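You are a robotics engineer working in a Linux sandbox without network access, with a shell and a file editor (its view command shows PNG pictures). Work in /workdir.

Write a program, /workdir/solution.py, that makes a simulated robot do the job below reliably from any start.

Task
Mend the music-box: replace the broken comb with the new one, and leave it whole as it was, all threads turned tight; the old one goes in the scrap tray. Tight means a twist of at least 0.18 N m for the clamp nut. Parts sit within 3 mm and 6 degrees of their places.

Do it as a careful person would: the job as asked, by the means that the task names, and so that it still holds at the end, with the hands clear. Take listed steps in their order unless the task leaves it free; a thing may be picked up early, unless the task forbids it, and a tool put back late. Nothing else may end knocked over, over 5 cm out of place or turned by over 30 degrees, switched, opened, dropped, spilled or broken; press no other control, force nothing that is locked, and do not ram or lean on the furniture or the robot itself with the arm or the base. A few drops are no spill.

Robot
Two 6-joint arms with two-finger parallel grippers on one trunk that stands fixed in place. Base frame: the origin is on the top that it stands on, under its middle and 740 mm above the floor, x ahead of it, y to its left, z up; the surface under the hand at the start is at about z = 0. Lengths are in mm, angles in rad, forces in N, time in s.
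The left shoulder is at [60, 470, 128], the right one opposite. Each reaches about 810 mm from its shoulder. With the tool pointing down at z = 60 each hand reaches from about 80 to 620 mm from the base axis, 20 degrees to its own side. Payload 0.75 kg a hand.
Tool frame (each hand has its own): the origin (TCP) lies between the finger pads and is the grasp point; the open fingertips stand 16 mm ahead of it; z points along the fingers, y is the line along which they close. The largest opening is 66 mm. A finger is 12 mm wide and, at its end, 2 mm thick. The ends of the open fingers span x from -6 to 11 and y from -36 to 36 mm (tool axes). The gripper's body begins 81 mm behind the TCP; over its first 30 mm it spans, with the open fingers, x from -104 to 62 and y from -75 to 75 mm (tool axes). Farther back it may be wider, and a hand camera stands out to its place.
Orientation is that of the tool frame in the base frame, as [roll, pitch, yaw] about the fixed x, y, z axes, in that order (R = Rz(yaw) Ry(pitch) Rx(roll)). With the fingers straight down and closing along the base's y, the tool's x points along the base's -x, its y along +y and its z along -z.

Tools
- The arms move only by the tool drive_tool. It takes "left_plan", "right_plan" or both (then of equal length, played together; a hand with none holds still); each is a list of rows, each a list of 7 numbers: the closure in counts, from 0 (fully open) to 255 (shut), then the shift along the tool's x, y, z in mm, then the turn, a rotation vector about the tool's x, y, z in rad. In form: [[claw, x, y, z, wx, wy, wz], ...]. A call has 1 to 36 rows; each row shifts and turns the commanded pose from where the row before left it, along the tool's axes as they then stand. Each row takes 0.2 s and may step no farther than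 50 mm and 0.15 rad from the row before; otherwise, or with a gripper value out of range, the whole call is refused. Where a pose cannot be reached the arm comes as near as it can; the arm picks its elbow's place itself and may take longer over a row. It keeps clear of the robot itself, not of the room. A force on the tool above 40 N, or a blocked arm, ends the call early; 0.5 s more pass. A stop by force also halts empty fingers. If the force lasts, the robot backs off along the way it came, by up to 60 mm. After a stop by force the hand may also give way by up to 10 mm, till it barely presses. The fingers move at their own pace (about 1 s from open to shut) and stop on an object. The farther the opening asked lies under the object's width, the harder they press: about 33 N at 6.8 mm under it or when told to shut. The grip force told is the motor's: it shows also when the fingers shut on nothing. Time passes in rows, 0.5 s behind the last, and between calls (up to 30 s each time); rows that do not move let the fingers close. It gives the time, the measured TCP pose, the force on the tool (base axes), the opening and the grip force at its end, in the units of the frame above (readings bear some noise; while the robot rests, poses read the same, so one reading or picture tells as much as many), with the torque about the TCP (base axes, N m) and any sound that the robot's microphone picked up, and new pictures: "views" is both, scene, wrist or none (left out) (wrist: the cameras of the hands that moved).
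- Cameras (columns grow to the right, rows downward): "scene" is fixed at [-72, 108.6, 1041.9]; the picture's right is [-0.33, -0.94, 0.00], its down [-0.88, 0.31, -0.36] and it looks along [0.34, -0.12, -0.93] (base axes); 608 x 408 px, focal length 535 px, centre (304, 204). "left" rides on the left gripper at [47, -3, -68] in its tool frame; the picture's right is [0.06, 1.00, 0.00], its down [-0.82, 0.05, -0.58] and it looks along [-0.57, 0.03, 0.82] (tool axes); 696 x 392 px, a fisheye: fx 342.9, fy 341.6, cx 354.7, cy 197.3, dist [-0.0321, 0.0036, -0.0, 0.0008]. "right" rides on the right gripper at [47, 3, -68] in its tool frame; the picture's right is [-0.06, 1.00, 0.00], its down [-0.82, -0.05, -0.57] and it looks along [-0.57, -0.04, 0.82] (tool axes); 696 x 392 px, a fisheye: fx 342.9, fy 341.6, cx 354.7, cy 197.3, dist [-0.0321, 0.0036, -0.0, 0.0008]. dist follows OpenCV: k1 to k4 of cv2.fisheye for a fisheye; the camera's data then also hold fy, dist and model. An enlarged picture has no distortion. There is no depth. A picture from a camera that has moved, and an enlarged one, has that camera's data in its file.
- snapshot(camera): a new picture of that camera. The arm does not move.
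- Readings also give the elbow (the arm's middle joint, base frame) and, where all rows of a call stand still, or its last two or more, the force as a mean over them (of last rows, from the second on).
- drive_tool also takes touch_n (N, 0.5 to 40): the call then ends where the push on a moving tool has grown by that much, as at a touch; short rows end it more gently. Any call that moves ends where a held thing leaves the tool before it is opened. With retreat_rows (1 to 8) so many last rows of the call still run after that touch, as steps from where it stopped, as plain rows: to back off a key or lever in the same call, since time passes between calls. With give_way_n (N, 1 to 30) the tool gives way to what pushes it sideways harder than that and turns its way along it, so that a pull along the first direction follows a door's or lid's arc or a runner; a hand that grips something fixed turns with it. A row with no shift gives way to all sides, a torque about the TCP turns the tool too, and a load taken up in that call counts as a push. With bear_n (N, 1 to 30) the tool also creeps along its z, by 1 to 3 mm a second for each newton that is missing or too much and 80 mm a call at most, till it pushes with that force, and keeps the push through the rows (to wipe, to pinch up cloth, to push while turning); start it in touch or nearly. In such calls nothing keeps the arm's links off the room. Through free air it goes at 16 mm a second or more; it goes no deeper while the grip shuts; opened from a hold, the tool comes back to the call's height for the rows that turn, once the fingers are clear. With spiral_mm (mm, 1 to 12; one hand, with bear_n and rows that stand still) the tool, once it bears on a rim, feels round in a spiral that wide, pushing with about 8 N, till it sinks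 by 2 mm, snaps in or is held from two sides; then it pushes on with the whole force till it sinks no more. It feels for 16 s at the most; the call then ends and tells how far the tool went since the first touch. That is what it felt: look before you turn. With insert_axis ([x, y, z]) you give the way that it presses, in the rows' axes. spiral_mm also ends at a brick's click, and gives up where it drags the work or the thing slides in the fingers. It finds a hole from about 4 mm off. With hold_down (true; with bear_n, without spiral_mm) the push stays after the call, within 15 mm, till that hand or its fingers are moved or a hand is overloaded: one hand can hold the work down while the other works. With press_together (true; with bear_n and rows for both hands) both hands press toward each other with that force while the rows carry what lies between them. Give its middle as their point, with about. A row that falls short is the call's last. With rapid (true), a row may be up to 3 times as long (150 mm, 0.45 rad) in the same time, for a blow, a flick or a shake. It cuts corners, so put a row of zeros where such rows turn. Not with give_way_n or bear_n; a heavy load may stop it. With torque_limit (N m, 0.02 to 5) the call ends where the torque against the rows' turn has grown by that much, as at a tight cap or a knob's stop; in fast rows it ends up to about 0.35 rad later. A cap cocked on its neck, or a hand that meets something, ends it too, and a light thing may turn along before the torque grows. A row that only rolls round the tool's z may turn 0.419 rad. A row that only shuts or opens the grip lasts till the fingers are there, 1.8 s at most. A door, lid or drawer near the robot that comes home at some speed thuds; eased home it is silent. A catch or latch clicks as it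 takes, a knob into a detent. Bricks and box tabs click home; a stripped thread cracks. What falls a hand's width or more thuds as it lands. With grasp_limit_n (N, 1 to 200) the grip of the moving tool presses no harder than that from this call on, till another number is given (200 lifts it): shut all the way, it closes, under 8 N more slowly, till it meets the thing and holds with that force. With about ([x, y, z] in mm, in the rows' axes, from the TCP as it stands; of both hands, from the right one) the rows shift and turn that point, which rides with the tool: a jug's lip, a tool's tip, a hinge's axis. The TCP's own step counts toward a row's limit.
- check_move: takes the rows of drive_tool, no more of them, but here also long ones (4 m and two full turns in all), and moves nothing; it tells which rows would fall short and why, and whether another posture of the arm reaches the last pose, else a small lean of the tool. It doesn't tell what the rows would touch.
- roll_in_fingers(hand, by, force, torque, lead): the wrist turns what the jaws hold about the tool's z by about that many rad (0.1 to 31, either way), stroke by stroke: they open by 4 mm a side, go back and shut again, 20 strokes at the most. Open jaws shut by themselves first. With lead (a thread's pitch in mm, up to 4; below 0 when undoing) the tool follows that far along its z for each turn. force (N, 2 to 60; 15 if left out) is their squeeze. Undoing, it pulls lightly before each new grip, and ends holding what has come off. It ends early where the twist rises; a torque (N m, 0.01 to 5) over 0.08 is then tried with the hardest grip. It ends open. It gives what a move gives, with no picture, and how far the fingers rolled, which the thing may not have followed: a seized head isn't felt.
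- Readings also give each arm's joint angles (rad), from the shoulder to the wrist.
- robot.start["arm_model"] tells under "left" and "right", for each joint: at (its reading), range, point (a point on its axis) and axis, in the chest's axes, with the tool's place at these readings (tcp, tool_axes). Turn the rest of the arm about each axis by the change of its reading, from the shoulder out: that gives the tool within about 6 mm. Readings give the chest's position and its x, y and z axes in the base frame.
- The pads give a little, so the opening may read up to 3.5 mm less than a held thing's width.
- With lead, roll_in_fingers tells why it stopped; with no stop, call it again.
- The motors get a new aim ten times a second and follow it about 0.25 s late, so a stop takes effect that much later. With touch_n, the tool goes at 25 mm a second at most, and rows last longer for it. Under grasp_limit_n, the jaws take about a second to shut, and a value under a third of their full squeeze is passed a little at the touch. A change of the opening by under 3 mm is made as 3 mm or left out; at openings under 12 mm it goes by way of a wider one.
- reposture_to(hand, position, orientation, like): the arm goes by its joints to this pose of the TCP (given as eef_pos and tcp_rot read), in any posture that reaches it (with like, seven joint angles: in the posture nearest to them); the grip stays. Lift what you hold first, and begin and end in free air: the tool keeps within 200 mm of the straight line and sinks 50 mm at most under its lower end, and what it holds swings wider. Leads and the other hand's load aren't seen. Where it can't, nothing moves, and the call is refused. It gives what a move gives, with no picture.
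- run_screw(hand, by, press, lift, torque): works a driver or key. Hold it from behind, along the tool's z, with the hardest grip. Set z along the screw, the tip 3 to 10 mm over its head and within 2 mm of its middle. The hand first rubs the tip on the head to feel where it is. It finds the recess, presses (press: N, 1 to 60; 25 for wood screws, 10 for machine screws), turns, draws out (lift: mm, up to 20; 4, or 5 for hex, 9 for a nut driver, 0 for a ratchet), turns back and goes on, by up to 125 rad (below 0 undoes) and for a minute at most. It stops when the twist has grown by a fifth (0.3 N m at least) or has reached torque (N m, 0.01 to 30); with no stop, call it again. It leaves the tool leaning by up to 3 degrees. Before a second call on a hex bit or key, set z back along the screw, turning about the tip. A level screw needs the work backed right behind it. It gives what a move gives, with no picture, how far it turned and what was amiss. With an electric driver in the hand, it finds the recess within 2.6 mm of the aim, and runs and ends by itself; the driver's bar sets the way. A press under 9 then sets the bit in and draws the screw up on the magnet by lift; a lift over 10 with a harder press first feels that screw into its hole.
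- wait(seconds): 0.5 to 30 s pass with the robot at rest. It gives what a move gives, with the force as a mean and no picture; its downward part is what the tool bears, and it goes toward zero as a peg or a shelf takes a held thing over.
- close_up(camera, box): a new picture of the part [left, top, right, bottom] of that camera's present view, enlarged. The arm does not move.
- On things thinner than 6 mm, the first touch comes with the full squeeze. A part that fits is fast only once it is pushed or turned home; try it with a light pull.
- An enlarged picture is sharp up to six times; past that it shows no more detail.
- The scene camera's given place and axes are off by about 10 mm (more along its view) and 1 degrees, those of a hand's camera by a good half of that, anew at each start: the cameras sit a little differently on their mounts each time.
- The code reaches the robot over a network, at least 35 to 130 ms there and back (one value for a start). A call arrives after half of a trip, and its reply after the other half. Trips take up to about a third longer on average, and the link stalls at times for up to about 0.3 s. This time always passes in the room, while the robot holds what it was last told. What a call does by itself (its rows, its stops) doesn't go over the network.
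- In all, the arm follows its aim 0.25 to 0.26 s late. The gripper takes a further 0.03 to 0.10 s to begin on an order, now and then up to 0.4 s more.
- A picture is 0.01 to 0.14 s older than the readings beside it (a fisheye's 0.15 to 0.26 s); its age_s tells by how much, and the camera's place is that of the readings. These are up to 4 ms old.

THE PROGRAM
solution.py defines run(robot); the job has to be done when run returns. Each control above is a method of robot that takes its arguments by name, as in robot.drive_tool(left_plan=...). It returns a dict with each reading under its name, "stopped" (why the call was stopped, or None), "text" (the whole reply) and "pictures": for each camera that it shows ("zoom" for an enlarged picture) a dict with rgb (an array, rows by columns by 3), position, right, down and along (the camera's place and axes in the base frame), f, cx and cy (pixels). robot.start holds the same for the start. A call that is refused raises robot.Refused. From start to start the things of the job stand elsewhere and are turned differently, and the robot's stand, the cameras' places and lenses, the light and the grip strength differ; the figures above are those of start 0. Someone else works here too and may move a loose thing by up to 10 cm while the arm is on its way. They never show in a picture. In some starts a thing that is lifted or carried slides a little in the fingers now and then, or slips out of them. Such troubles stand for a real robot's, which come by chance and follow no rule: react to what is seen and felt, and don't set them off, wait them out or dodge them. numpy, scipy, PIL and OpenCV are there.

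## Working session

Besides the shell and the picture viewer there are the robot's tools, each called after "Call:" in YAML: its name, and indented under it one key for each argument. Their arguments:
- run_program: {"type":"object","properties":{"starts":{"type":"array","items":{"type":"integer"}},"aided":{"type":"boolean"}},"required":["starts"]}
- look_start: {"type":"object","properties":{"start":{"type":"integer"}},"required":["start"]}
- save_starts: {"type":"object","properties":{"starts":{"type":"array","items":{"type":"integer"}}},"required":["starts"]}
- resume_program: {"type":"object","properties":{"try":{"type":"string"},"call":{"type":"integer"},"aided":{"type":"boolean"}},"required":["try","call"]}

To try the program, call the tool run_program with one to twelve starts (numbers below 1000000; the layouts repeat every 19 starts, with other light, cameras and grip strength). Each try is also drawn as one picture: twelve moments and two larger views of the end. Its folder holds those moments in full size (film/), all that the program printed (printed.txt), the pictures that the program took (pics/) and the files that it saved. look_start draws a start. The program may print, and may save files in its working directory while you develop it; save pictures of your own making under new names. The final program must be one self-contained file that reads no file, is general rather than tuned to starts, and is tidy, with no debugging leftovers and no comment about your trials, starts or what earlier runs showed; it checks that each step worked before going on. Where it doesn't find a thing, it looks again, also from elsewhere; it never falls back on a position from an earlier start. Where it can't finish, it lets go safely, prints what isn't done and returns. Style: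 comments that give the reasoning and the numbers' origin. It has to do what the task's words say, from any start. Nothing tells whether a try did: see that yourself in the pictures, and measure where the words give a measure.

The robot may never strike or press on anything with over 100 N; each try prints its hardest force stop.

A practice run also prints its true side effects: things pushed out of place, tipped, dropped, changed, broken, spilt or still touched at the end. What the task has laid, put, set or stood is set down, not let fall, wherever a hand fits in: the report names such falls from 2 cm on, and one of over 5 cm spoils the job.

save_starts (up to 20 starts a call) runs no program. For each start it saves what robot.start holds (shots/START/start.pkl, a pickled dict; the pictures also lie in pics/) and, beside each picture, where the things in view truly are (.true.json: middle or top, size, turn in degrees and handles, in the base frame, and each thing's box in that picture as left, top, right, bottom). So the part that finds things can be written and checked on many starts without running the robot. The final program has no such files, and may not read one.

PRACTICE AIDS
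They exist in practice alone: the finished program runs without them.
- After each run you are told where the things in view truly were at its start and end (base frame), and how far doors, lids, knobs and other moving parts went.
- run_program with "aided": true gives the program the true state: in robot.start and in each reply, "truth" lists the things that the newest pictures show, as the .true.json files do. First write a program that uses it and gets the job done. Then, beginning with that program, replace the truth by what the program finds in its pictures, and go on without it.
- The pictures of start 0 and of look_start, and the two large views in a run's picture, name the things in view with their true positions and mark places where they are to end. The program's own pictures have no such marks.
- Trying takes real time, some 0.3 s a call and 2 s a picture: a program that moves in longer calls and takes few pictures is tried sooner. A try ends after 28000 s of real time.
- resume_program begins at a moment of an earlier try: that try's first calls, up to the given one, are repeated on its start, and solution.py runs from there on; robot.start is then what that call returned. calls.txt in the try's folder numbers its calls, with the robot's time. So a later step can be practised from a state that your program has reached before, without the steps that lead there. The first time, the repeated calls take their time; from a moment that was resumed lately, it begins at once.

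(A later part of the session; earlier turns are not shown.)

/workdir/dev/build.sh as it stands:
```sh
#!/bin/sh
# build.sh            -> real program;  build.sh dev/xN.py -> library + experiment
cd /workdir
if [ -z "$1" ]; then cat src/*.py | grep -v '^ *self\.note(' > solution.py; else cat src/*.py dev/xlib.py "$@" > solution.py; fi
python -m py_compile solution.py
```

View /tmp/m0.png

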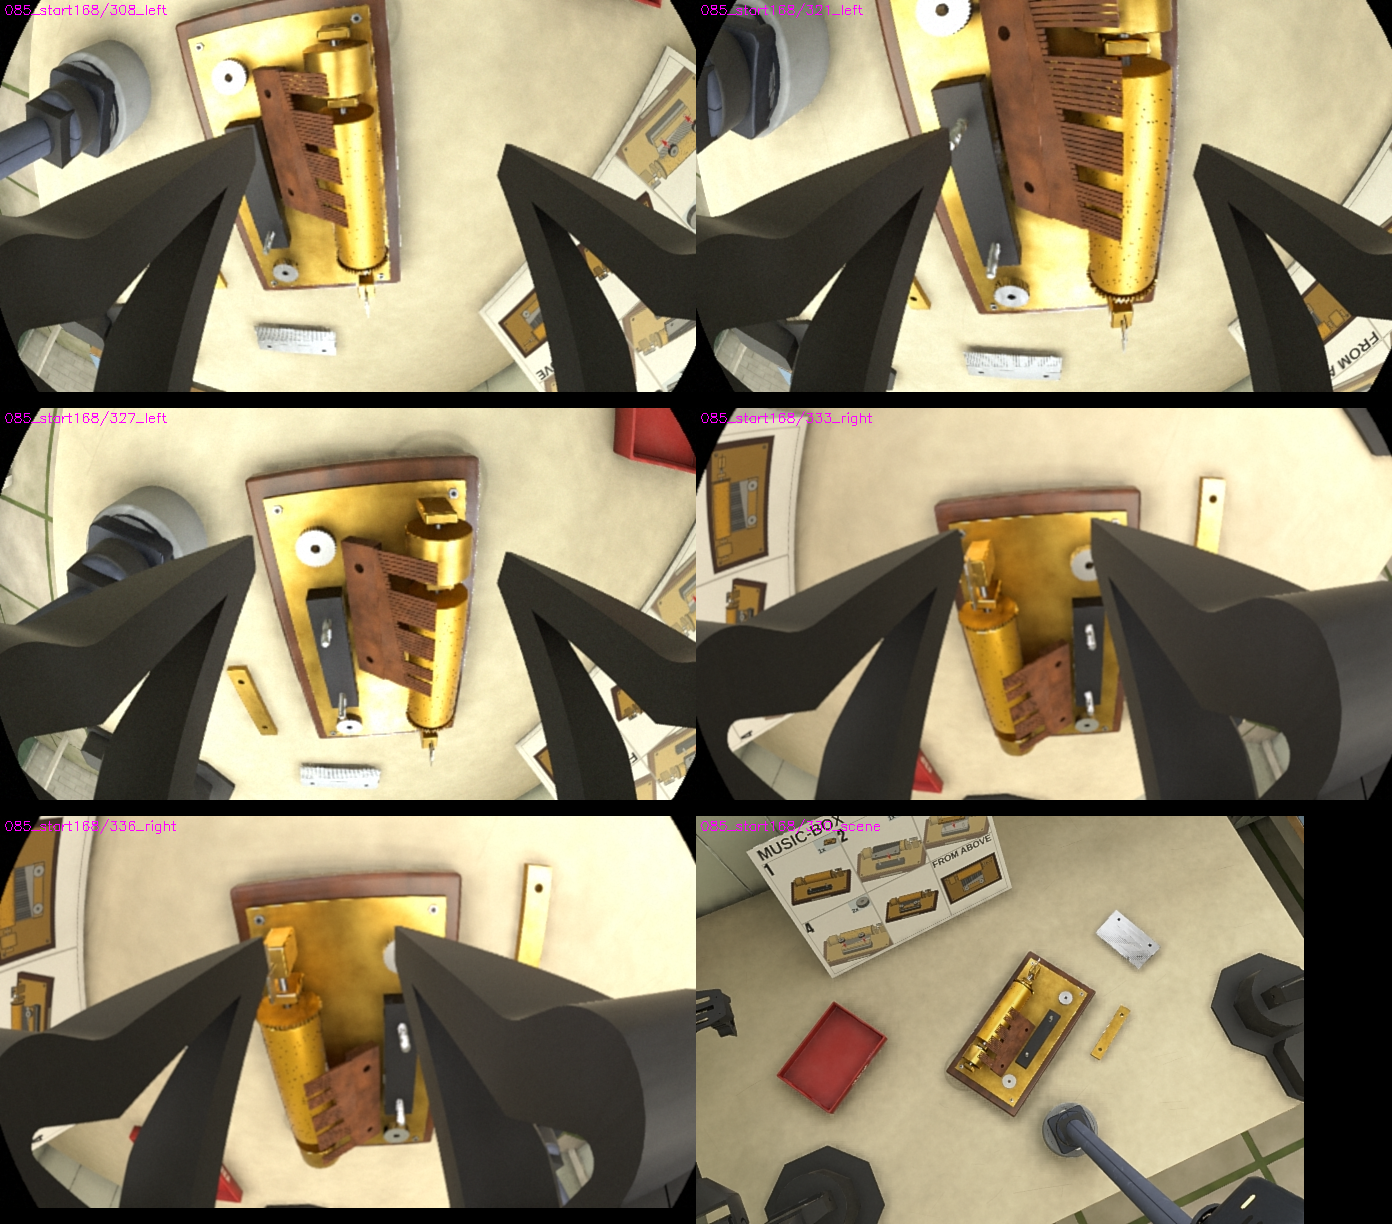

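```bash
cd /workdir && cat src/30_models.py
```

```text
# ---------------------------------------------------------------- shapes
# Sizes were measured in enlarged pictures. Each thing's frame has its origin under its middle and x along its length.
# On the box, y points from the studs to the cylinder. A block is (x0, x1, y0, y1, z0, z1).

WOOD = (-149.3, 149.3, -79.3, 79.3, 0.4, 21.2)
PLATE = (-134.3, 134.3, -67.0, 67.0, 22.0, 26.2)
BED = (-61.8, 61.8, -48.9, -22.3, 26.2, 42.0)
WORKS = [(-116, 73, 17, 43, 27, 70), (-116, 73, 40, 64, 27, 54), (-126, 120, 31, 53, 27, 62), (88, 126, 32, 52, 62, 82)]
CYLINDER, CYLINDER_RADIUS = np.array([0, 43.2, 48.3]), 21.8
STUDS = [(-45.0, -39.0, -39.0, -33.0, 42.0, 68.0), (39.0, 45.0, -39.0, -33.0, 42.0, 68.0)]
SCREW_X, SCREW_Y, SCREW_TOP = 125.8, 58.1, 29.0
STUD_X, STUD_Y, STUD_TOP, STUD_RADIUS, STUD_TIP = 42.0, -36.0, 68.0, 3.0, 2.0
HOLE_RADIUS, COMB_HOLE_Y = 3.55, -21.0
TRAY, TRAY_FLOOR, TRAY_WALL = (-90.0, 90.0, -65.0, 65.0, 0.0, 25.0), 4.0, 6.0
BAR, BAR_ON_EDGE = (-60.0, 60.0, -11.0, 11.0, 0.0, 7.8), (-60.0, 60.0, -3.9, 3.9, 0.0, 22.0)
NUT_RADIUS, NUT_HEIGHT, NUT_HOLE = 13.05, 14.0, 3.16
HUB_RADIUS, HUB_HEIGHT = 7.0, 5.0
COMB_BACK = (-59.9, 59.9, -33.75, -8.0, 0.0, 10.0)
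COMB_TEETH = (-58.15, 58.15, -12.0, 34.75, 7.0, 9.45)

# Where the parts belong on the box.
COMB_SEAT = shift(0, -15, 42)
BAR_SEAT = shift(0, STUD_Y, 52)
NUT_SEATS = {end: shift(end * STUD_X, STUD_Y, 60) for end in (-1, 1)}
# The nuts wait on the bare plate beside the bed, out of the fingers' way.
NUT_RESTS = {end: shift(end * 96, STUD_Y, PLATE[5]) for end in (-1, 1)}

# A finger's outline as its camera sees it, from the front of its root round the tip to the back of its root.
# Tool frame, y counted from the finger's inner face.
FINGER = np.array([[15.3, 18.1, -20], [8.4, 1.45, 16], [8.4, -0.1, 16], [-1.5, -0.1, 16], [-14.2, 3.4, -18]])
TIP = 16.0
# The gripper's body meets the table when the hand slants by 48 degrees one way or 60 the other. A quarter turn
# from this slant stays 8 degrees short of both.
SLANT = math.radians(39)


def finger_corners(gap, sign):
    return (FINGER + [0, gap / 2, 0]) * [1, sign, 1]


def finger_edges(gap):
    edges = Edges()
    for sign in (-1, 1):
        a, b, c, d, e = finger_corners(gap, sign)
        edges += line(a, b, [1, sign, 0], LIGHTER, 3) + line(b, c, [1, 0, 1], LIGHTER)
        edges += line(c, d, [0, -sign, 0], LIGHTER, 1.7) + line(d, e, [0, -sign, 0], LIGHTER, 2)
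    return edges


def shrunk(block, by):
    return np.array(block) + np.tile([by, -by], 3)


class Thing:
    """A rigid thing. It stands on the table, or its holder (the box, the tray, a hand) carries it.

    edges(eye) gives its edges as seen from a point in its own frame. Its blocks hide edges behind them; its bulk is
    what a hand has to keep clear of.
    """

    blocks = ()
    # How far it may have been turned since a hand last saw it, and the steps in which that is searched (degrees).
    swing, stride = 40, 5
    postures, is_ladder = (0,), False

    def __init__(self, name):
        self.name, self.bulk, self.posture = name, self.blocks, 0
        self.holder, self.local, self.seen_by, self.lost_by = None, None, None, None

    def lie(self, posture):
        self.posture = posture

    def has_its_colour(self, view, place):
        """A large thing is known well enough by its edges."""
        return True

    @property
    def known(self):
        return self.local is not None and not self.lost_by and (not isinstance(self.holder, Thing) or self.holder.known)

    @property
    def place(self):
        return self.local if self.holder is None else self.holder.place @ self.local

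    @place.setter
    def place(self, place):
        self.local = place if self.holder is None else inverse(self.holder.place) @ place

    def headings(self):
        """The headings at which it has to be looked for."""
        swing = self.swing if self.seen_by or not self.swing else 180
        return heading_of(self.place) + np.radians(range(-swing, swing + 1, self.stride))

    def give(self, holder, local=None):
        """Passes it to another holder, where it is or at that holder's given spot."""
        place = self.place if local is None else None
        self.holder, self.local = holder, local
        if local is None:
            self.place = place


class Box(Thing):
    blocks = [BED, *WORKS]

    def __init__(self):
        super().__init__('music-box')
        self.bulk = [*self.blocks, WOOD, PLATE, *STUDS]

    def edges(self, eye):
        edges = outline(WOOD, eye, LIGHTER, 6, rounding=3.7) + outline(PLATE, eye, LESS_YELLOW, 6)
        edges += outline(BED, eye, WARMER, weight=0.6)
        for end in (-1, 1):
            for side in (-1, 1):
                edges += ring(end * SCREW_X, side * SCREW_Y, SCREW_TOP, 1.6, LIGHTER, 8)
            edges += upright(end * STUD_X, STUD_Y, BED[5] + 1, STUD_TOP - 1.5, STUD_RADIUS, eye, ANY)
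            edges += ring(end * STUD_X, STUD_Y, STUD_TOP, STUD_TIP, ANY, 8)
        sight = (eye - CYLINDER) * [0, 1, 1]
        if sight[1] < 0 and sight[2] > CYLINDER_RADIUS:
            # From over the studs the cylinder hides the box's far side, so its own outline has to stand in for that.
            out = turn([-math.acos(CYLINDER_RADIUS / np.linalg.norm(sight)), 0, 0]) @ unit(sight)
            crest = CYLINDER + CYLINDER_RADIUS * out
            edges += line(crest - [55, 0, 0], crest + [55, 0, 0], out, LESS_YELLOW, 5)
        return edges


class Tray(Thing):
    def __init__(self):
        super().__init__('scrap tray')
        x0, x1, y0, y1, _, top = TRAY
        self.bulk = [(x0, x1, y0, y1, 0, TRAY_FLOOR), *[(x, x + TRAY_WALL, y0, y1, 0, top) for x in (x0, x1 - TRAY_WALL)],
                     *[(x0, x1, y, y + TRAY_WALL, 0, top) for y in (y0, y1 - TRAY_WALL)]]

    def edges(self, eye):
        return outline(TRAY, eye, LESS_RED, 6, rounding=1.0)


class Part(Thing):
    """A thing that gets picked up.

    grips are poses of the TCP in its frame, width is what the jaws read on it, and play is how far it may settle in
    them: along and about its own axes, at the fingertips. slide is how much farther it may go if it slips.
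    """

    swing = 180
    slide = (3, 3, 3, 0.05, 0.1, 0.05)
    # The score that a close look has to reach after a fall.
    convincing = 0.6
    # How far the pictures may be wrong about its height over the box.
    seen_within = 4.5

    def __init__(self, name, seat, grips, width, play):
        super().__init__(name)
        self.seat, self.grips, self.width, self.play = seat, grips, width, np.array(play)
        # How it sat in the fingers at first, whether it still shows there, and the grips that have failed on it.
        self.as_gripped, self.shows, self.failed = None, False, []

    def holds(self):
        """All the grips by which it can be got out of a tight spot."""
        return self.grips

    def misses(self, hand, grip):
        """How often that hand and grip have failed since it was last picked up."""
        return sum(other is hand and np.allclose(tried, grip) for other, tried in self.failed)

    def width_at(self, grip):
        return self.width

    def tool_at(self, grip):
        return self.place @ grip

    @property
    def held(self):
        return self.holder is not None and not isinstance(self.holder, Thing)

    @property
    def raised(self):
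        """How far over its seat it is, while the box holds it."""
        return self.local[2, 3] - self.seat[2, 3]

    @property
    def on_studs(self):
        return (isinstance(self.holder, Box) and self.posture == 0
                and np.linalg.norm((self.local - self.seat)[:2, 3]) < 3 and self.local[2, 3] < STUD_TOP + 3)

    @property
    def seated(self):
        """Whether it is right down at both studs, as far as that can be seen."""
        return self.on_studs and self.raised + STUD_X * abs(self.local[2, 0]) < self.seen_within and abs(self.local[2, 1]) < 0.08

    def holes(self, y, z):
        """With the studs in them they make no clear edges."""
        ends = () if self.on_studs else (-1, 1)
        return sum((ring(end * STUD_X, y, z, HOLE_RADIUS, ANY if self.held else LIGHTER, 14) for end in ends), Edges())


def end_grip(end, x, y, z, lean=0.0):
    """The fingers across a long part near one end, with the camera outward, so that it looks along the part."""
    return downward([end * x, y, z], 0 if end > 0 else math.pi) @ twist([0, 0, 0, 0, lean, 0])


class Comb(Part):
    """At 68 mm a comb is too wide for the jaws. But its back stands out 2 mm beyond the teeth at each end, and there it
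    can be pinched, with one finger's slanting flank right up against the teeth's plate.

    If it falls on the studs' tips, it can stay there like a ladder, with its teeth on the box's plate. That is
    posture 1. Its frame then stays level, where it would lie if its back were let down.
    """

    blocks = [COMB_BACK, COMB_TEETH]
    # Its colour bears a fit out, and its teeth may be hidden under the cylinder.
    convincing = 0.5
    # The studs' tips are 42 mm over the plate, which makes a ladder 43 degrees steep or a little more.
    ladder = twist([0, COMB_TEETH[3], 0, -0.83, 0, 0]) @ shift(0, -COMB_TEETH[3], -COMB_TEETH[4])

    def __init__(self, name, shade, kind):
        super().__init__(name, COMB_SEAT, [], 0, [1.5, 1.5, 0.7, 0.06, 0.06, 0.05])
        self.shade, self.kind = shade, kind
        self.lie(0)

    def lie(self, posture):
        self.posture, self.is_ladder = posture, posture == 1
        if self.is_ladder:
            # It is pinched from behind, by the faces of its back. A slant to the side can keep the wrist off the trunk.
            back = self.ladder @ twist([0, -31, 5, math.pi / 2, 0, 0])
            self.grips = [back @ end_grip(end, 0, 0, 0, lean) for end in (-1, 1) for lean in (-0.35, 0, 0.35)]
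            self.width, self.bulk = 9.0, [(*COMB_BACK[:2], -12, COMB_TEETH[3], 0, 56)]
        else:
            self.grips = [end_grip(end, 62.7, COMB_HOLE_Y, TIP + 1.0, 0.04) for end in (-1, 1)]
            self.width, self.bulk = 24.5, self.blocks

    def has_its_colour(self, view, place):
        """A ladder's top mirrors the brass, but its rear face shows the true colour."""
        if self.is_ladder:
            return view.shade(place @ self.ladder, lattice((54, 0, 2), (6, 1, 2)) + [0, COMB_BACK[2], 5]) == self.shade
        return view.shade(place, lattice((54, 8, 0), (6, 4, 1)) + [0, COMB_HOLE_Y, COMB_BACK[5]]) == self.shade

    def edges(self, eye):
        """The rim of its top. Its sides mirror what lies around them, so they make no edges."""
        (_, length, rear, step, _, top), (_, span, _, front, _, teeth) = self.blocks
        kind = self.kind | (REDDER if self.lost_by or isinstance(self.holder, Tray) else 0)
        edges = line([1 - length, rear, top], [length - 1, rear, top], [0, -1, 0], kind, 3)
        edges += line([1 - span, front, teeth], [span - 1, front, teeth], [0, 1, 0], kind, 5)
        for end in (-1, 1):
            edges += line([end * length, rear + 1, top], [end * length, step - 1, top], [end, 0, 0], kind, 2)
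            edges += line([end * span, step + 1, teeth], [end * span, front - 1, teeth], [end, 0, 0], kind, 4)
        if self.is_ladder:
            edges.kind |= LIGHTER
            edges += line([1 - length, rear, 0], [length - 1, rear, 0], [0, -1, -1], kind, 3)
            return (edges + self.holes(COMB_HOLE_Y, top)).moved(self.ladder)
        if isinstance(self.holder, Thing) and not self.on_studs:
            # Leaning away from the lamp, it can be darker than what shows behind it.
            edges.kind[((eye - edges.points) * edges.out).sum(1) < 0] |= LIGHTER
        return edges + self.holes(COMB_HOLE_Y, top)


class Bar(Part):
    """It is the same on both faces. After a fall it may stand on its edge, which is posture 1."""

    postures = (0, 1)

    def __init__(self):
        grips = [end_grip(end, 26, 0, TIP + 2.0) for end in (-1, 1)]
        super().__init__('clamp bar', BAR_SEAT, grips, 21.4, [1.0, 1.5, 1.0, 0.04, 0.02, 0.03])
        self.lie(0)

    def lie(self, posture):
        self.posture = posture
        self.blocks = self.bulk = [BAR_ON_EDGE if posture else BAR]

    def has_its_colour(self, view, place):
        """In the glare of the lamp it is as white as steel."""
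        return view.shade(place, lattice((54, 2, 0), (6, 2, 1)) + [0, 0, self.blocks[0][5]]) in ('brass', 'steel')

    def holds(self):
        return self.grips if self.on_studs else [end_grip(end, x, 0, TIP + 2.0) for x in (26, 0, 48) for end in (-1, 1)]

    def edges(self, eye):
        if self.posture:
            # Only its short ends tell it from the box's long edges, so they count for more.
            edges = outline(BAR_ON_EDGE, eye, LESS_YELLOW, 2)
            edges.weight += 4 * np.abs(edges.along[:, 1])
            return edges
        return outline(BAR, eye, LESS_YELLOW | REDDER | DARKER, 3, top=True) + self.holes(0, BAR[5])


class Nut(Part):
    """A knurled disc on a hub. It is taken with the camera behind the box, from where the box shows best.

    After a fall it may stand on its rim or lie on its face. These postures are one and two quarter turns about its
    frame's x. The frame itself stays level, under the disc's middle.
    """

    # Its tilt cannot be told from its rim.
    slide = (3, 3, 3, 0, 0, 0)
    postures, stride, seen_within = (0, 1, 2), 12, 2.0
    # For each posture: the height of the disc's middle, and of the fingertips round it.
    middles, tips = (9.5, 12.6, 4.5), (4.5, 8.0, 2.5)
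    across = 23.9

    def __init__(self, end):
        super().__init__('left nut' if end < 0 else 'right nut', NUT_SEATS[end], [], 0, [2.0, 1.5, 2.5, 0.015, 0.015, 0.01])
        self.rest = NUT_RESTS[end]
        self.lie(0)

    def lie(self, posture):
        self.posture, self.swing, self.width = posture, 180 * (posture == 1), self.across
        self.shape = twist([0, 0, self.middles[posture], -posture * math.pi / 2, 0, 0]) @ shift(z=-self.middles[0])
        on_rim, level = (-11, 11, -9, 5, 0, 2 * self.middles[1]), (-11, 11, -11, 11, 0, NUT_HEIGHT)
        self.blocks = self.bulk = [on_rim if posture == 1 else level]
        self.grips = [self.grip_at(-math.pi / 2)]

    def grip_at(self, heading):
        return downward([0, 0, TIP + self.tips[self.posture]], heading)

    def holds(self):
        if self.posture == 1:
            by_faces = [shift(y=-2) @ self.grip_at(heading) for heading in (0, math.pi)]
            return [self.grip_at(end * math.pi / 2) for end in (-1, 1)] + by_faces
        # One that leans is taken by the two sides that are level.
        grips = [self.grip_at(heading) for heading in np.radians(range(-90, 270, 15))]
        return [grip for grip in grips if abs((self.place @ grip)[2, 1]) < 0.12]

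    def width_at(self, grip):
        """Across its faces the pads meet the hub, or the disc alone."""
        return 11.0 if self.posture == 1 and abs(grip[1, 1]) > 0.7 else self.across

    def tool_at(self, grip):
        """The fingers do not follow its lean."""
        middle = apply(self.place, [0, 0, self.middles[self.posture]])
        return shift(*middle) @ pose(levelling(self.place)) @ shift(*-middle) @ self.place @ grip

    def has_its_colour(self, view, place):
        """On the picture's scale of warmth, steel reads under 0.7, and brass and the tray read from 1.2 to 5."""
        within = np.concatenate([ring(0, 0, z, radius, ANY).points for z in (7, 12) for radius in (6, 10)])
        return np.percentile(view.sample(view.layers, view.seen(place @ self.shape, within))[:, 2], 25) < 1

    def turning_grip(self):
        """A slanting grip that keeps the fingertips 2 mm off the table, before and after a quarter turn."""
        x, z = (4.0, 12.5) if self.posture == 1 else (0.0, 14.0)
        return downward([0, 0, self.middles[self.posture]], -math.pi / 2) @ twist([0, 0, 0, 0, SLANT, 0]) @ shift(-x, 0, -z)

    def edges(self, eye):
        """Its knurled rim is a rougher edge than its hole, and its wall mirrors what it stands on."""
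        eye = apply(inverse(self.shape), eye)
        edges = Edges()
        for z, up, radius in ((NUT_HEIGHT, 1, NUT_RADIUS), (HUB_HEIGHT, -1, NUT_RADIUS), (0, -1, HUB_RADIUS)):
            rim = ring(0, 0, z, radius, WARMER if self.on_studs else ANY, int(7.7 * radius), 0.3)
            if (eye[2] - z) * up > 0:
                edges += rim
            elif self.posture == 1:
                edges += rim[((eye - rim.points) * rim.out).sum(1) > 0]
        if self.posture == 1:
            edges += upright(0, 0, HUB_HEIGHT, NUT_HEIGHT, NUT_RADIUS, eye, ANY, 1.0)
        if abs(eye[2] - NUT_HEIGHT / 2) > 0.4 * np.linalg.norm(eye[:2]):
            edges += ring(0, 0, NUT_HEIGHT * (eye[2] > 0), NUT_HOLE, LIGHTER | COOLER, 18)
        # The disc hides the hub from above, and the hub hides part of the disc from below.
        z, radius = (HUB_HEIGHT, NUT_RADIUS) if eye[2] > HUB_HEIGHT else (0, HUB_RADIUS)
        way = (z - edges.points[:, 2:]) / (eye[2] - edges.points[:, 2:])
        crossing = edges.points + way * (eye - edges.points)
        return edges[(way[:, 0] < 1e-6) | (np.linalg.norm(crossing[:, :2], axis=1) > radius)].moved(self.shape)


def model_of(thing, things):
    """A thing's edges with those of the parts on it, less what it and its neighbours hide."""
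    root = thing.holder if isinstance(thing.holder, Thing) else thing
    family = [(other, other.local if other.holder is thing else inverse(thing.place) @ other.place)
              for other in things if other is not thing and root in (other, other.holder) and not other.lost_by]
    # A nut's edges already leave out what it hides of itself.
    family += [] if isinstance(thing, Nut) else [(thing, np.eye(4))]

    def model(eye):
        edges = thing.edges(eye)
        for part, place in family:
            if part.holder is thing:
                # Parts have play on their studs, so they count for less.
                edges += part.edges(apply(inverse(place), eye)).moved(place, 0.4)
        hidden = np.zeros(len(edges), bool)
        for part, place in family:
            back = inverse(place @ Comb.ladder if part.is_ladder else place)
            hidden |= behind(apply(back, edges.points), apply(back, eye), [shrunk(block, 0.8) for block in part.blocks])
        return edges[~hidden]
    return model
```

```bash
cd /workdir && cat dev/rp.py | head -80; cat dev/cold.py; cat dev/moved.py | head -50
```

```text
exec(open('/workdir/dev/dv.py').read())
def fake(run,side):
    """World + calibrated hand for replaying the pictures of a real-build run (in-hand geometry only)."""
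    st=pickle.load(open('shots/0/start.pkl','rb'))
    class R: start=st
    w=World(R());h=w.hands[side=='right']
    fs=sorted(glob.glob(f'runs/{run}/pics/*_{side}.png'),key=lambda f:int(f.split('/')[-1].split('_')[0]))[1:3]
    it=iter(fs)
    h.open_to=lambda g,**o:h.readings.__setitem__(f'{side}_finger_gap',g)
    h.look=lambda:View(load(next(it)),h.tool@h.mount)
    h.calibrate();assert h.calibrated
    def at(n,gap):
        h.open_to(gap);h.look=lambda:View(load(f'runs/{run}/pics/{n:03d}_{side}.png'),h.tool@h.mount)
    return w,h,at
# cold.py START STEP LAST 'python that sets the things' : resume build without a checkpoint (for real-build runs)
import sys,pickle,base64,subprocess
st=pickle.load(open(f'shots/{sys.argv[1]}/start.pkl','rb'));st.pop('pictures')
open('/tmp/mut.py','w').write(f'''
import base64
def begin(robot,cls):
    robot=Counted(robot);st=pickle.loads(base64.b64decode({base64.b64encode(pickle.dumps(st))!r}));st.update(robot.start);robot.start=st
    return cls(robot),dict(k={sys.argv[2]})
def F(x,y,d): return flat(x,y,math.radians(d))
def MUTATE(w):
    for h in w.hands: h.calibrate()
    {sys.argv[4]}
LAST={sys.argv[3]}
''')
subprocess.run(['sh','dev/build.sh','dev/x23.py','/tmp/mut.py'])
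exec(open('dev/dv.py').read())
def setup(s):
    class R: start=pickle.load(open(f'shots/{s}/start.pkl','rb'))
    w=Job(R);T={}
    for t in json.load(open(glob.glob(f'shots/{s}/pics/*scene.true.json')[0]))['things']: T.setdefault(t['name'],[]).append(t)
    for t,n in((w.box,'musical box'),(w.tray,'scrap tray'),(w.new,'new comb')): t.local=true_place(T,n);t.local[2,3]=0
    for n in w.nuts: n.give(w.box,n.rest)
    w.bar.give(None)
    w.bar.local=w.free_spot(w.bar,w.ways_out(w.bar),lambda spot, ease: any(hand.strain(spot @ grip) < ease for hand, grip in w.ways(w.bar, [spot, w.box.place@BAR_SEAT])))[0]
    w.old.give(w.tray,shift(z=4));return w
def cases(w,rng,n):
    c=w.new;p0=c.local
    for k in range(n):
        a=rng.uniform(0,6.283);d=rng.uniform(50,100);c.local=shift(d*math.cos(a),d*math.sin(a))@p0@flat(0,0,rng.normal(0,.06))
        pts=apply(c.local,underside(c,10))
        if w.floor_under(pts,c,5).any() or min(h.distance(p) for h in w.hands for p in pts)<95: continue
        yield c
if __name__=='__main__':
    rng=np.random.default_rng(0);tot=np.zeros(3)
    for s in range(19):
        w=setup(s);r=np.zeros(3);ex=[]
        for c in cases(w,rng,120):
            bad=not w.ways_out(c);r+=[1,not w.has_room(c,np.eye(4)),bad]
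            if bad: ex.append(six(c.place).round()[[0,1,5]].tolist())
        tot+=r
        if r[1]: print(s,r,ex[:3])
    print(tot)
```

```bash
cd /workdir && cat src/40_hand.py
```

```text
# ---------------------------------------------------------------- the arms

OPENING = 66.0
ROLL_LIMIT, BEND_LIMIT = 3.05, 2.17
SHOULDER_HEIGHT = 113.0
# The readings list seven joints, of which the third is a blank.
JOINTS = [0, 1, 3, 4, 5, 6]
# The joints stick within 5 to 14 mrad of their aim, the last one has play besides. Those that stand still while the
# hand goes down are shaken loose before a fine move, by these shares of a swing that dies away.
SHAKE = np.array([0.8, 0, 0, 1, 0, 1.7])
# How far each joint trails its aim while it moves (rad), from stepping it to and fro.
DRAG = np.array([0.0022, 0.012, 0.008, 0.0035, 0.005, 0.0015])
# A wall may stand this close beside a shoulder.
ELBOW_ROOM = 105.0


class Hand:
    """An arm with its gripper and camera. It takes and gives true poses, and allows for the readings' error."""

    def __init__(self, robot, side, readings):
        self.robot, self.side, self.readings = robot, side, readings
        self.sign = 1 if side == 'left' else -1
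        arm = readings['arm_model'][side]
        chest = pose(np.transpose(readings['chest axes']), readings['chest position'])
        self.joint_zero = np.array(arm['at'])[JOINTS]
        self.joint_points = apply(chest, arm['point'])[JOINTS]
        self.joint_axes = unit(np.array(arm['axis']) @ chest[:3, :3].T)[JOINTS]
        self.shoulder = self.joint_points[0, :2]
        self.resting, self.posture = downward([360, self.shoulder[1], 250], math.pi), self.reading('joint angles')
        # The camera's place on the gripper as the robot's description gives it; calibrate() refines it.
        s = self.sign
        axes = np.column_stack([[0.06 * s, 0.9982, 0], [-0.817, 0.049 * s, -0.5745], [-0.5735, 0.035 * s, 0.8185]])
        self.mount = pose(Rotation.from_matrix(axes).as_matrix(), [47, -2.8 * s, -68.1])
        self.error_turn, self.error_shift = np.eye(3), np.zeros(3)
        self.claw = 255 * (1 - self.gap / OPENING)
        self.anchored_at, self.calibrated = None, False
        # Where the arm has been told to be, and how far each joint trails that.
        self.aim, self.lag = self.read, np.zeros(6)

    def reading(self, name):
        return np.array(self.readings[f'{self.side}_{name}'])

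    @property
    def gap(self):
        return float(self.reading('finger_gap'))

    @property
    def read(self):
        return pose(Rotation.from_euler('xyz', self.reading('tcp_rot')).as_matrix(), self.reading('eef_pos'))

    def bearing(self, point):
        away = np.asarray(point)[:2] - self.shoulder
        return math.atan2(away[1], away[0])

    def distance(self, point):
        return np.linalg.norm(np.asarray(point)[:2] - self.shoulder)

    def error_at(self, point):
        """The readings' error sits mostly in the wrist, so it swings round the shoulder with the arm."""
        swing = turn([0, 0, self.bearing(point)])
        return swing @ self.error_turn @ swing.T, swing @ self.error_shift

    @property
    def tool(self):
        read = self.read
        rot, pos = self.error_at(read[:3, 3])
        return pose(rot @ read[:3, :3], read[:3, 3] + pos)

    place = tool

    def as_read(self, target):
        point = target[:3, 3]
        for _ in range(3):
            rot, pos = self.error_at(point)
            point = target[:3, 3] - pos
        return pose(rot.T @ target[:3, :3], point)

    def anchor(self, seen, known):
        """Learns the readings' error from a thing that shows at one pose and is known to be at another."""
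        true, read = known @ inverse(seen) @ self.tool, self.read
        swing = turn([0, 0, self.bearing(read[:3, 3])])
        self.error_turn = swing.T @ true[:3, :3] @ read[:3, :3].T @ swing
        self.error_shift = swing.T @ (true[:3, 3] - read[:3, 3])
        self.anchored_at = read

    def doubt(self):
        """How far the tool may be from where it is thought to be (mm, rad): this grows with the way since the last anchor."""
        if self.anchored_at is None:
            return 12.0, 0.06
        way = as_twist(inverse(self.anchored_at) @ self.read)
        way = np.linalg.norm(way[:3]) + 60 * np.linalg.norm(way[3:])
        return min(0.8 + 0.04 * way, 8.0), min(0.008 + 0.00015 * way, 0.035)

    def roll_for(self, target):
        """The last joint's angle at a downward pose: 0 with the camera on the shoulder's side."""
        return wrap(heading_of(target) - self.bearing(target[:3, 3]) - math.pi)

    def links(self, read):
        """The upper arm and the forearm at a pose, as vectors. Both are 303 mm long, and end 185 mm behind the TCP."""
        reach = apply(read, [0, 0, -185]) - [*self.shoulder, SHOULDER_HEIGHT]
        up = unit(np.cross(np.cross(reach, [0, 0, 1]), reach)) * math.sqrt(max(303 ** 2 - reach @ reach / 4, 0))
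        return reach / 2 + up, reach / 2 - up

    def limits(self, read, spare=1.0):
        """How near a pose is to each of the arm's limits, and the way off it. 1 is at the limit, less some room to spare.

        The links are 85 mm thick. The elbow's room comes last.
        """
        upper, fore = self.links(read)
        wrist, body = upper + fore, apply(read, [-25, 0, -100])
        out, span = unit(wrist[:2]), np.linalg.norm(wrist)
        distance = min(np.hypot(*wrist[:2]), self.distance(apply(read, [0, 0, -40])))
        bend = math.acos(np.clip(unit(fore) @ read[:3, 2], -1, 1))
        # By check_move the gripper meets the arm's foot 125 mm from the shoulder, or 175 mm when it stands across, and
        # the trunk, a post on the base axis, when the middle of its body is 100 mm from there.
        nearest = 127 + 13 * spare + min(70 * abs(math.sin(self.roll_for(read))), 50)
        # A nearly straight arm reads its joints' friction as 20 N and more.
        return [(span / (602 - 14 * spare), -out), (bend / (BEND_LIMIT - 0.1 * spare), -out), (nearest / distance, out),
                ((100 + 3 * spare) / np.hypot(*body[:2]), unit(body[:2])),
                ((85 - upper[:2] @ out) * abs(out[1]) / ELBOW_ROOM, out)]

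    def within_reach(self, target):
        """The nearest pose that the arm reaches. Above the work it also keeps its elbow in."""
        read = self.as_read(target)
        for _ in range(100):
            share, way = max(self.limits(read)[:None if target[2, 3] > 110 else -1], key=lambda limit: limit[0])
            if share <= 1:
                break
            read, target = shift(*3 * way) @ read, shift(*3 * way) @ target
        return target

    def strain(self, target, spare=1.0):
        """Under 1 if the arm can work at and over a pose; the less, the easier. With no spare it can just get there."""
        read = self.as_read(target)
        *shares, elbow = (share for share, _ in self.limits(shift(z=15 + 25 * spare) @ read, spare))
        # A hand that leans across its arm has to roll farther, or less far, than an upright one.
        roll, (x, y, _) = self.roll_for(read), self.links(read)[1] @ read[:3, :3]
        roll = max(abs(roll), abs(roll + wrap(math.atan2(-y, -x) - roll)))
        return max(*shares, min(elbow, 0.98), roll / (ROLL_LIMIT - 0.03 - 0.22 * spare))

    def jacobian(self):
        """How the tool shifts and turns (base axes) with each joint."""
        link, columns = np.eye(4), []
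        changes = self.reading('joint angles')[JOINTS] - self.joint_zero
        for point, axis, change in zip(self.joint_points, self.joint_axes, changes):
            along = link[:3, :3] @ axis
            columns.append(np.r_[np.cross(along, self.read[:3, 3] - apply(link, point)), along])
            link = link @ shift(*point) @ pose(turn(axis * change)) @ shift(*-point)
        return np.transpose(columns)

    def call(self, control, **arguments):
        reply = getattr(self.robot, control)(**arguments)
        self.readings.update(reply)
        if reply.get('stopped') or 'bear_n' in arguments:
            # These set the aim back to where the arm is.
            self.aim, self.lag = self.read, np.zeros(6)
        return reply

    def play(self, rows, **options):
        for row in rows:
            self.aim = self.aim @ twist(row[1:])
        return self.call('drive_tool', **{f'{self.side}_plan': rows}, **options)['stopped']

    def rows(self, poses, step, turn_step):
        """Rows of drive_tool that lead from the present reading through these poses, also given as read."""
        rows, here = [], self.read
        for there in poses:
            whole = inverse(here) @ there
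            rotation = turn_vector(whole)
            n = max(1, math.ceil(max(np.linalg.norm(whole[:3, 3]) / step, np.linalg.norm(rotation) / turn_step)))
            rows += [[round(self.claw), *map(float, turn(-rotation * k / n) @ whole[:3, 3] / n), *map(float, rotation / n)]
                     for k in range(n)]
            here = there
        return rows

    def drive(self, poses, step=30.0, turn_step=0.12, **options):
        """Goes through poses given as read. Returns why it was stopped, or None."""
        start, rows = self.read, self.rows(poses, step, turn_step)
        for first in range(0, len(rows), 36):
            stopped = self.play(rows[first:first + 36], **options)
            if stopped:
                return stopped
        for here, there in zip([start] + poses, poses):
            self.lag = np.clip(self.lag + self.joint_change(here, there), -DRAG, DRAG)
        return None

    def glide(self, poses, *steps):
        """A move through free air. Where it ends, the joints trail their aim by their drag alone."""
        stopped = self.drive(poses, *steps)
        self.aim = self.with_joints(self.read, self.lag)
        return stopped

    def relax(self):
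        """Takes back what the arm was told and has not done. It then neither pushes nor creeps on."""
        self.drive([self.read @ inverse(self.aim) @ self.read])
        self.lag = np.zeros(6)

    def joint_change(self, here, there):
        return np.linalg.solve(self.jacobian(), np.r_[there[:3, 3] - here[:3, 3], turn_vector(there[:3, :3] @ here[:3, :3].T)])

    def with_joints(self, place, change):
        motion = self.jacobian() @ change
        return pose(turn(motion[3:]) @ place[:3, :3], place[:3, 3] + motion[:3])

    def creep(self, target, share=1.0, **options):
        """A short straight move. Joints that turn back are first led through their drag, or the hand would stray by 4 mm."""
        start, end = self.read, self.as_read(target)
        change = self.joint_change(start, end)
        lead = np.where(np.abs(change) > 0.0015, share * (DRAG * np.sign(change) - self.lag), 0)
        return self.drive([self.with_joints(start, lead), self.with_joints(end, lead)], **options)

    def nudge(self, x=0.0, y=0.0, z=0.0, **options):
        return self.drive([shift(x, y, z) @ self.read], **options)

    def way_to(self, target):
        """Poses along a long straight move. The hand rolls the way that keeps its last joint in range."""
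        start = self.tool
        roll = self.roll_for(self.as_read(target)) - self.roll_for(self.read)

        def heading_at(k):
            return roll * k + wrap(self.bearing((1 - k) * start[:3, 3] + k * target[:3, 3]) - self.bearing(start[:3, 3]))
        lean = turn_vector(turn([0, 0, -heading_at(1)]) @ target[:3, :3] @ start[:3, :3].T)
        n = max(1, math.ceil(max(abs(heading_at(1)) / 0.11, apart(target, start) / 20)))
        return [pose(turn([0, 0, heading_at(k)]) @ turn(lean * k) @ start[:3, :3], (1 - k) * start[:3, 3] + k * target[:3, 3])
                for k in np.arange(n + 1) / n]

    def approach(self, target, gain=1.0):
        """A fine move in free air, good to about half a millimetre: comes down on the target from 16 mm above."""
        end = self.read @ twist(gain * as_twist(inverse(self.read) @ self.as_read(target)))
        heights = (16, 16, 13, 10, 7.5, 5.5, 4, 2.5, 1.5, 0.5)
        swings = np.geomspace(0.026, 0.007, len(heights)) * (-1) ** np.arange(len(heights))
        path = [shift(z=z) @ self.with_joints(end, a * SHAKE) for z, a in zip(heights, swings)]
        return self.glide(path + [end])

    def roll(self, angle, rise=0.0, step=0.4, **options):
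        """Turns about the fingers' axis, anticlockwise as seen from above."""
        n = max(1, math.ceil(abs(angle) / step))
        return self.play([[round(self.claw), 0, 0, -rise / n, 0, 0, -angle / n]] * n, **options)

    def unwind(self):
        """Takes an arm that has got stuck against one of its limits back to its rest, by its joints."""
        angles = Rotation.from_matrix(self.resting[:3, :3]).as_euler('xyz')
        self.call('reposture_to', hand=self.side, position=self.resting[:3, 3].tolist(), orientation=angles.tolist(),
                  like=self.posture.tolist())
        self.aim, self.lag = self.read, np.zeros(6)

    def feel_down(self):
        """Bears lightly on what is under the load and feels round in a spiral till it sinks."""
        self.play([[round(self.claw), 0, 0, 0, 0, 0, 0]] * 2, bear_n=4, spiral_mm=3)

    def open_to(self, gap, **options):
        self.claw = 255 * (1 - gap / OPENING)
        self.drive([self.read], **options)

    def look(self):
        """A new picture from the hand's camera. Pictures come 0.2 s late, so the arm settles first."""
        self.call('wait', seconds=0.5)
        return View(self.call('snapshot', camera=self.side)['pictures'][self.side], self.tool @ self.mount)

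    def without_fingers(self, view):
        view = view.copy()
        for sign in (-1, 1):
            a, b, c, d, e = view.seen(self.tool, finger_corners(self.gap, sign))
            # From their roots the fingers run on to the picture's side and bottom.
            far = view.picture['cx'] + sign * 400
            view.cover(np.array([a, b, c, d, e, 3 * e - 2 * d, [far, 500], [far, a[1] - 8], a + [sign * 40, -8]]), 3)
        return view

    def calibrate(self):
        """Finds where the camera sits from the outline of the fingers at two openings."""
        sightings = []
        for gap in (24.0, 50.0):
            self.open_to(gap)
            view, edges = View(self.look().picture, np.eye(4)), finger_edges(self.gap).moved(inverse(self.mount))
            sightings.append((view, lambda eye, edges=edges: edges))
        # Cameras sit off by about 3 mm across their view, 7 mm along it and a third of a degree.
        starts = search(*sightings[-1], np.eye(4), lattice((12, 12, 21), (1.5, 1.5, 3)), span=5)
        best = best_of(fit(sightings, np.eye(4), [3, 3, 7] + [0.006] * 3, start=start) for _, start in starts)
        if best.share > 0.6:
            self.mount, self.calibrated = self.mount @ inverse(best.place), True
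```

```bash
cd /workdir && cat src/50_sight.py
```

```text
# ---------------------------------------------------------------- keeping track of the things

class Trouble(Exception):
    """A step did not work out."""


# The part of the table that the arms serve, as its middle and its reach along x and y.
TABLE_MIDDLE, TABLE_REACH = np.array([260.0, 0.0, 0.0]), (260, 520)
# Right fits find 60 to 95 % of a thing's edges, wrong ones under half. Glare and shade can cost a right one more,
# so less will do where the thing shows just where it was expected.
SURE, LIKELY = 0.55, 0.4
WIDE = (8, 6, 4, 3, 2, 1.5)


def laid_flat(place, height):
    return flat(*place[:2, 3], heading_of(place), height)


def facing_as_before(thing, place):
    """A flat nut looks the same all round, and the bar from both ends. They keep the heading nearest to their last."""
    turned = wrap(heading_of(thing.place) - heading_of(place))
    if not thing.swing:
        return place @ flat(0, 0, turned)
    return place @ flat(0, 0, math.pi) if isinstance(thing, Bar) and abs(turned) > math.pi / 2 else place


class World:
    """What is known of the things, and the ways to look at them."""

    def __init__(self, robot):
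        readings = dict(robot.start)
        self.hands = [Hand(robot, side, readings) for side in ('left', 'right')]
        self.box, self.tray = Box(), Tray()
        self.old, self.new = Comb('broken comb', 'rust', LESS_RED | DARKER), Comb('new comb', 'steel', WARMER | DARKER)
        self.bar, self.nuts = Bar(), [Nut(-1), Nut(1)]
        self.things = [self.box, self.tray, self.old, self.new, self.bar, *self.nuts]
        for part in (self.old, self.bar, *self.nuts):
            part.give(self.box, part.seat)
        # Where each hand last saw the box.
        self.box_for = {}

    def model(self, thing):
        return model_of(thing, self.things)

    def load(self, hand):
        return next((thing for thing in self.things if thing.holder is hand), None)

    def check_hold(self, hand):
        part = self.load(hand)
        if part and hand.gap < part.width - 6:
            part.give(None)
            part.lost_by = hand
            raise Trouble(f'the {part.name} has slipped out of the {hand.side} hand')

    def sweep(self, view, thing, centre, reach, headings, step, doubt):
        """Fits of a thing at the likeliest places in a wide area, best first."""
        sightings = [(view, self.model(thing))]
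        starts = scan(*sightings[0], centre, reach, headings, step, most=6)
        # A wrist that is tilted against its readings shows a tall thing askew, so edges are also sought farther off.
        fits = [best_of(fit(sightings, start, doubt, first + WIDE) for first in ((), (16, 12))) for _, start in starts]
        return sorted(fits, key=lambda f: -f.score)

    def without_others(self, view, thing):
        """Masks the other things on the table, whose many edges could pass for this one's."""
        for other in self.things:
            if other is not thing and other.known and other.holder is None:
                view = view.without(other.place, other.bulk)
        return view

    def may_be(self, view, thing, fitted):
        """The round feet of the trunk and the arms could pass for a nut, and so could the leaflet's pictures, beyond the work."""
        at = fitted.place[:3, 3]
        return (fitted.score > LIKELY and thing.has_its_colour(view, fitted.place)
                and np.hypot(*at[:2]) > 60 and min(hand.distance(at) for hand in self.hands) > 110 and at[0] < 470)

    def hints(self, thing):
        """Where on the table the scene camera may be showing a thing, best first. These places are some 20 mm off."""
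        view = self.without_others(View(self.hands[0].call('snapshot', camera='scene')['pictures']['scene']), thing)
        fits = []
        for posture in thing.postures:
            thing.lie(posture)
            headings = np.radians(range(0, 360 if thing.swing else 1, max(thing.stride, 6)))
            fits += self.sweep(view, thing, TABLE_MIDDLE, TABLE_REACH, headings, 3.0, [20, 20, 8, 0.015, 0.015, 0.1])
        places = []
        for f in sorted(fits, key=lambda f: -f.score):
            if self.may_be(view, thing, f) and all(apart(f.place, other) > 15 for other in places):
                places.append(laid_flat(f.place, 0))
        return places

    def fit_around(self, view, thing, guess, doubt, reach, pivot=(0, 0, 0)):
        """The best fit from the last known place, or from the likeliest places within reach of it."""
        reaches = WIDE
        if isinstance(thing, Nut) and np.linalg.norm(view.eye(thing.place)) < 130:
            # This close a nut's knurls are 3 px deep, and its rim is their mean.
            view, reaches = view.copy().smooth(2.0), (8, 6, 5, 5)
        sightings = [(view, self.model(thing))]
        step = max(1.0, max(reach) / 6)
        starts = [start for _, start in search(*sightings[0], thing.place, lattice(reach, [step] * 3), span=2.5, most=2)]
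        return best_of(fit(sightings, guess, doubt, reaches, start, pivot) for start in [thing.place, *starts])

    def fit_leaning(self, view, comb):
        """In a picture, a comb's lean and its distance easily pass for each other. So fits are begun at several of each."""
        last, back = comb.local, shift(0, COMB_HOLE_Y, COMB_BACK[5])
        middle = comb.place @ back
        sight = unit((middle - view.camera)[:3, 3])
        fits = []
        for depth, lean in itertools.product((-10, 0, 10, 20), (0, -0.35)):
            comb.place = shift(*depth * sight) @ laid_flat(middle, middle[2, 3]) @ twist([0, 0, 0, lean, 0, 0]) @ inverse(back)
            # What the box hides of it is worked out anew for the second, finer fit.
            for reaches in (WIDE, WIDE[3:]):
                fitted = fit([(view, self.model(comb))], comb.place, [5, 5, 5, 0.1, 0.1, 0.05], reaches)
                comb.place = fitted.place
            fits.append(fitted)
        comb.local = last
        return best_of(fits)

    def look(self, hand):
        """A picture from a hand's camera, with the fingers and their load masked. Measures how the load sits in them."""
        whole = hand.look()
        view, part = hand.without_fingers(whole), self.load(hand)
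        if part is None:
            return view
        self.check_hold(hand)
        # A nut stands out in front of the fingers.
        shown = whole if isinstance(part, Nut) else view
        guess, pivot = hand.tool @ part.as_gripped, apply(inverse(part.local), [0, 0, TIP - 5])
        best = self.fit_around(shown, part, guess, part.play, (0, 0, 0), pivot)
        if best.score < SURE + 0.1:
            slid = self.fit_around(shown, part, part.place, part.play + part.slide, (6, 6, 6), pivot)
            if slid.score > max(best.score + 0.1, LIKELY):
                best, part.as_gripped = slid, inverse(hand.tool) @ slid.place
        self.note(hand, 'held', part, best)
        part.shows = best.score > LIKELY
        if part.shows:
            part.place = best.place
        return view.without(part.place, [shrunk(block, -1.5) for block in part.blocks])

    def see(self, hand, thing):
        """Measures where a thing is in a new picture from that hand. Tells whether it was found."""
        view = self.look(hand)
        if thing.holder is None:
            return self.see_standing(hand, thing, view)
        return self.see_standing(hand, thing.holder, view) and self.see_resting(thing, view)

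    def see_resting(self, part, view):
        """Fits a part on the box or in the tray."""
        level = tilt_of(part.local) < 0.01
        if part.on_studs and tilt_of(part.local) < 0.1:
            # The studs leave it half a millimetre of play, but it may be stuck anywhere up their length.
            tilt = 0.002 if isinstance(part, Nut) else 0.03
            guess = self.box.place @ shift(z=part.raised) @ part.seat
            best = self.fit_around(view, part, guess, [0.3, 0.3, 4, tilt, tilt, 0.007], (0, 0, 12))
        else:
            doubt = [3, 3, 0.1, 0.002, 0.002, 0.05] if level else [3, 3, 2, 0.04, 0.04, 0.05]
            best = self.fit_around(view, part, part.place, doubt, (12, 12, 0))
            if isinstance(part, Comb) and not level:
                other = self.fit_leaning(view, part)
                best = other if other.score > best.score + 0.03 and other.count > best.count + 4 else best
        self.note(part.holder.seen_by, 'part', part, best)
        if best.score < LIKELY:
            return False
        height = part.local[2, 3]
        part.place = facing_as_before(part, best.place)
        if part.seated or level and not part.on_studs:
            part.local = laid_flat(part.local, part.seat[2, 3] if part.seated else height)
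        return True

    def see_standing(self, hand, thing, view):
        """Fits a thing on the table, first where it is expected and then all round there.

        It stands level and at a known height, which tells the readings' error in tilt and height.
        """
        if thing is self.box and thing.seen_by and hand in self.box_for and apart(self.box_for[hand], thing.place) < 35:
            # The two arms' readings disagree by up to 25 mm, so each hand goes by its own last sighting.
            thing.place = self.box_for[hand]
        guess = thing.place
        far, askew = hand.doubt()
        if isinstance(thing, Nut):
            # It is too small to tell a tilt.
            askew = 0.004
        best, needed = Fit(guess), SURE
        if hand.anchored_at is not None:
            pivot = apply(inverse(guess), hand.tool[:3, 3])
            # With a load in the way, a thing's roll passes for a shift across it. Between looks it changes by half a degree.
            roll = min(askew, 0.012) if self.load(hand) and thing.seen_by is hand else askew
            doubt = [far] * 3 + [roll, askew, askew + (0.05 if thing.posture == 1 else 0.01)]
            best = self.fit_around(view, thing, guess, doubt, [2 * far, 2 * far, far], pivot)
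            if thing.seen_by is hand and np.linalg.norm(apply(best.place, pivot) - hand.tool[:3, 3]) < 2 * far:
                needed = LIKELY
        if best.score < SURE + 0.1 or thing.seen_by is not hand:
            wide = self.sweep(view, thing, guess[:3, 3], 130, thing.headings(), 3.0, [20, 20, 12, askew, askew, 0.1])[0]
            # A corner or two can be fitted in many ways, so it takes a good part of a thing to show that it has moved.
            part_seen = wide.count / len(self.model(thing)(view.eye(wide.place)))
            if wide.score > max(best.score + 0.03, SURE) and wide.score * part_seen > 0.22:
                best = wide
        self.note(hand, 'see', thing, best)
        # Its long edges alone fit anywhere along the box. Across it, 4 mm will do: that gets better on the way down.
        vague = thing is self.box and np.any(best.spread[:3] > (2.5, 4, 2.5))
        if best.score < needed or tilt_of(best.place) > 0.2 or vague:
            return False
        seen = facing_as_before(thing, best.place)
        rot, turned = levelling(seen), wrap(heading_of(guess) - heading_of(seen))
        if hand.anchored_at is None and abs(turned) < 0.15:
            # The scene camera's headings are good to a degree or two, better than those of a wrist.
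            rot = turn([0, 0, turned]) @ rot
        tcp = hand.tool[:3, 3]
        known = shift(*tcp) @ pose(rot) @ shift(*-tcp) @ seen
        if abs(known[2, 3] - guess[2, 3]) > 2 * far + 6:
            return False
        known[2, 3] = guess[2, 3]
        hand.anchor(seen, known)
        view.camera = hand.tool @ hand.mount
        thing.place, thing.seen_by = known, hand
        if thing is self.box:
            self.box_for[hand] = known
        return True
```

Call:
save_starts:
  starts: [168,178]

```text
shots/168: start.pkl, pics/000_scene.true.json, pics/000_right.true.json, pics/000_left.true.json
shots/178: start.pkl, pics/000_scene.true.json, pics/000_right.true.json, pics/000_left.true.json
```

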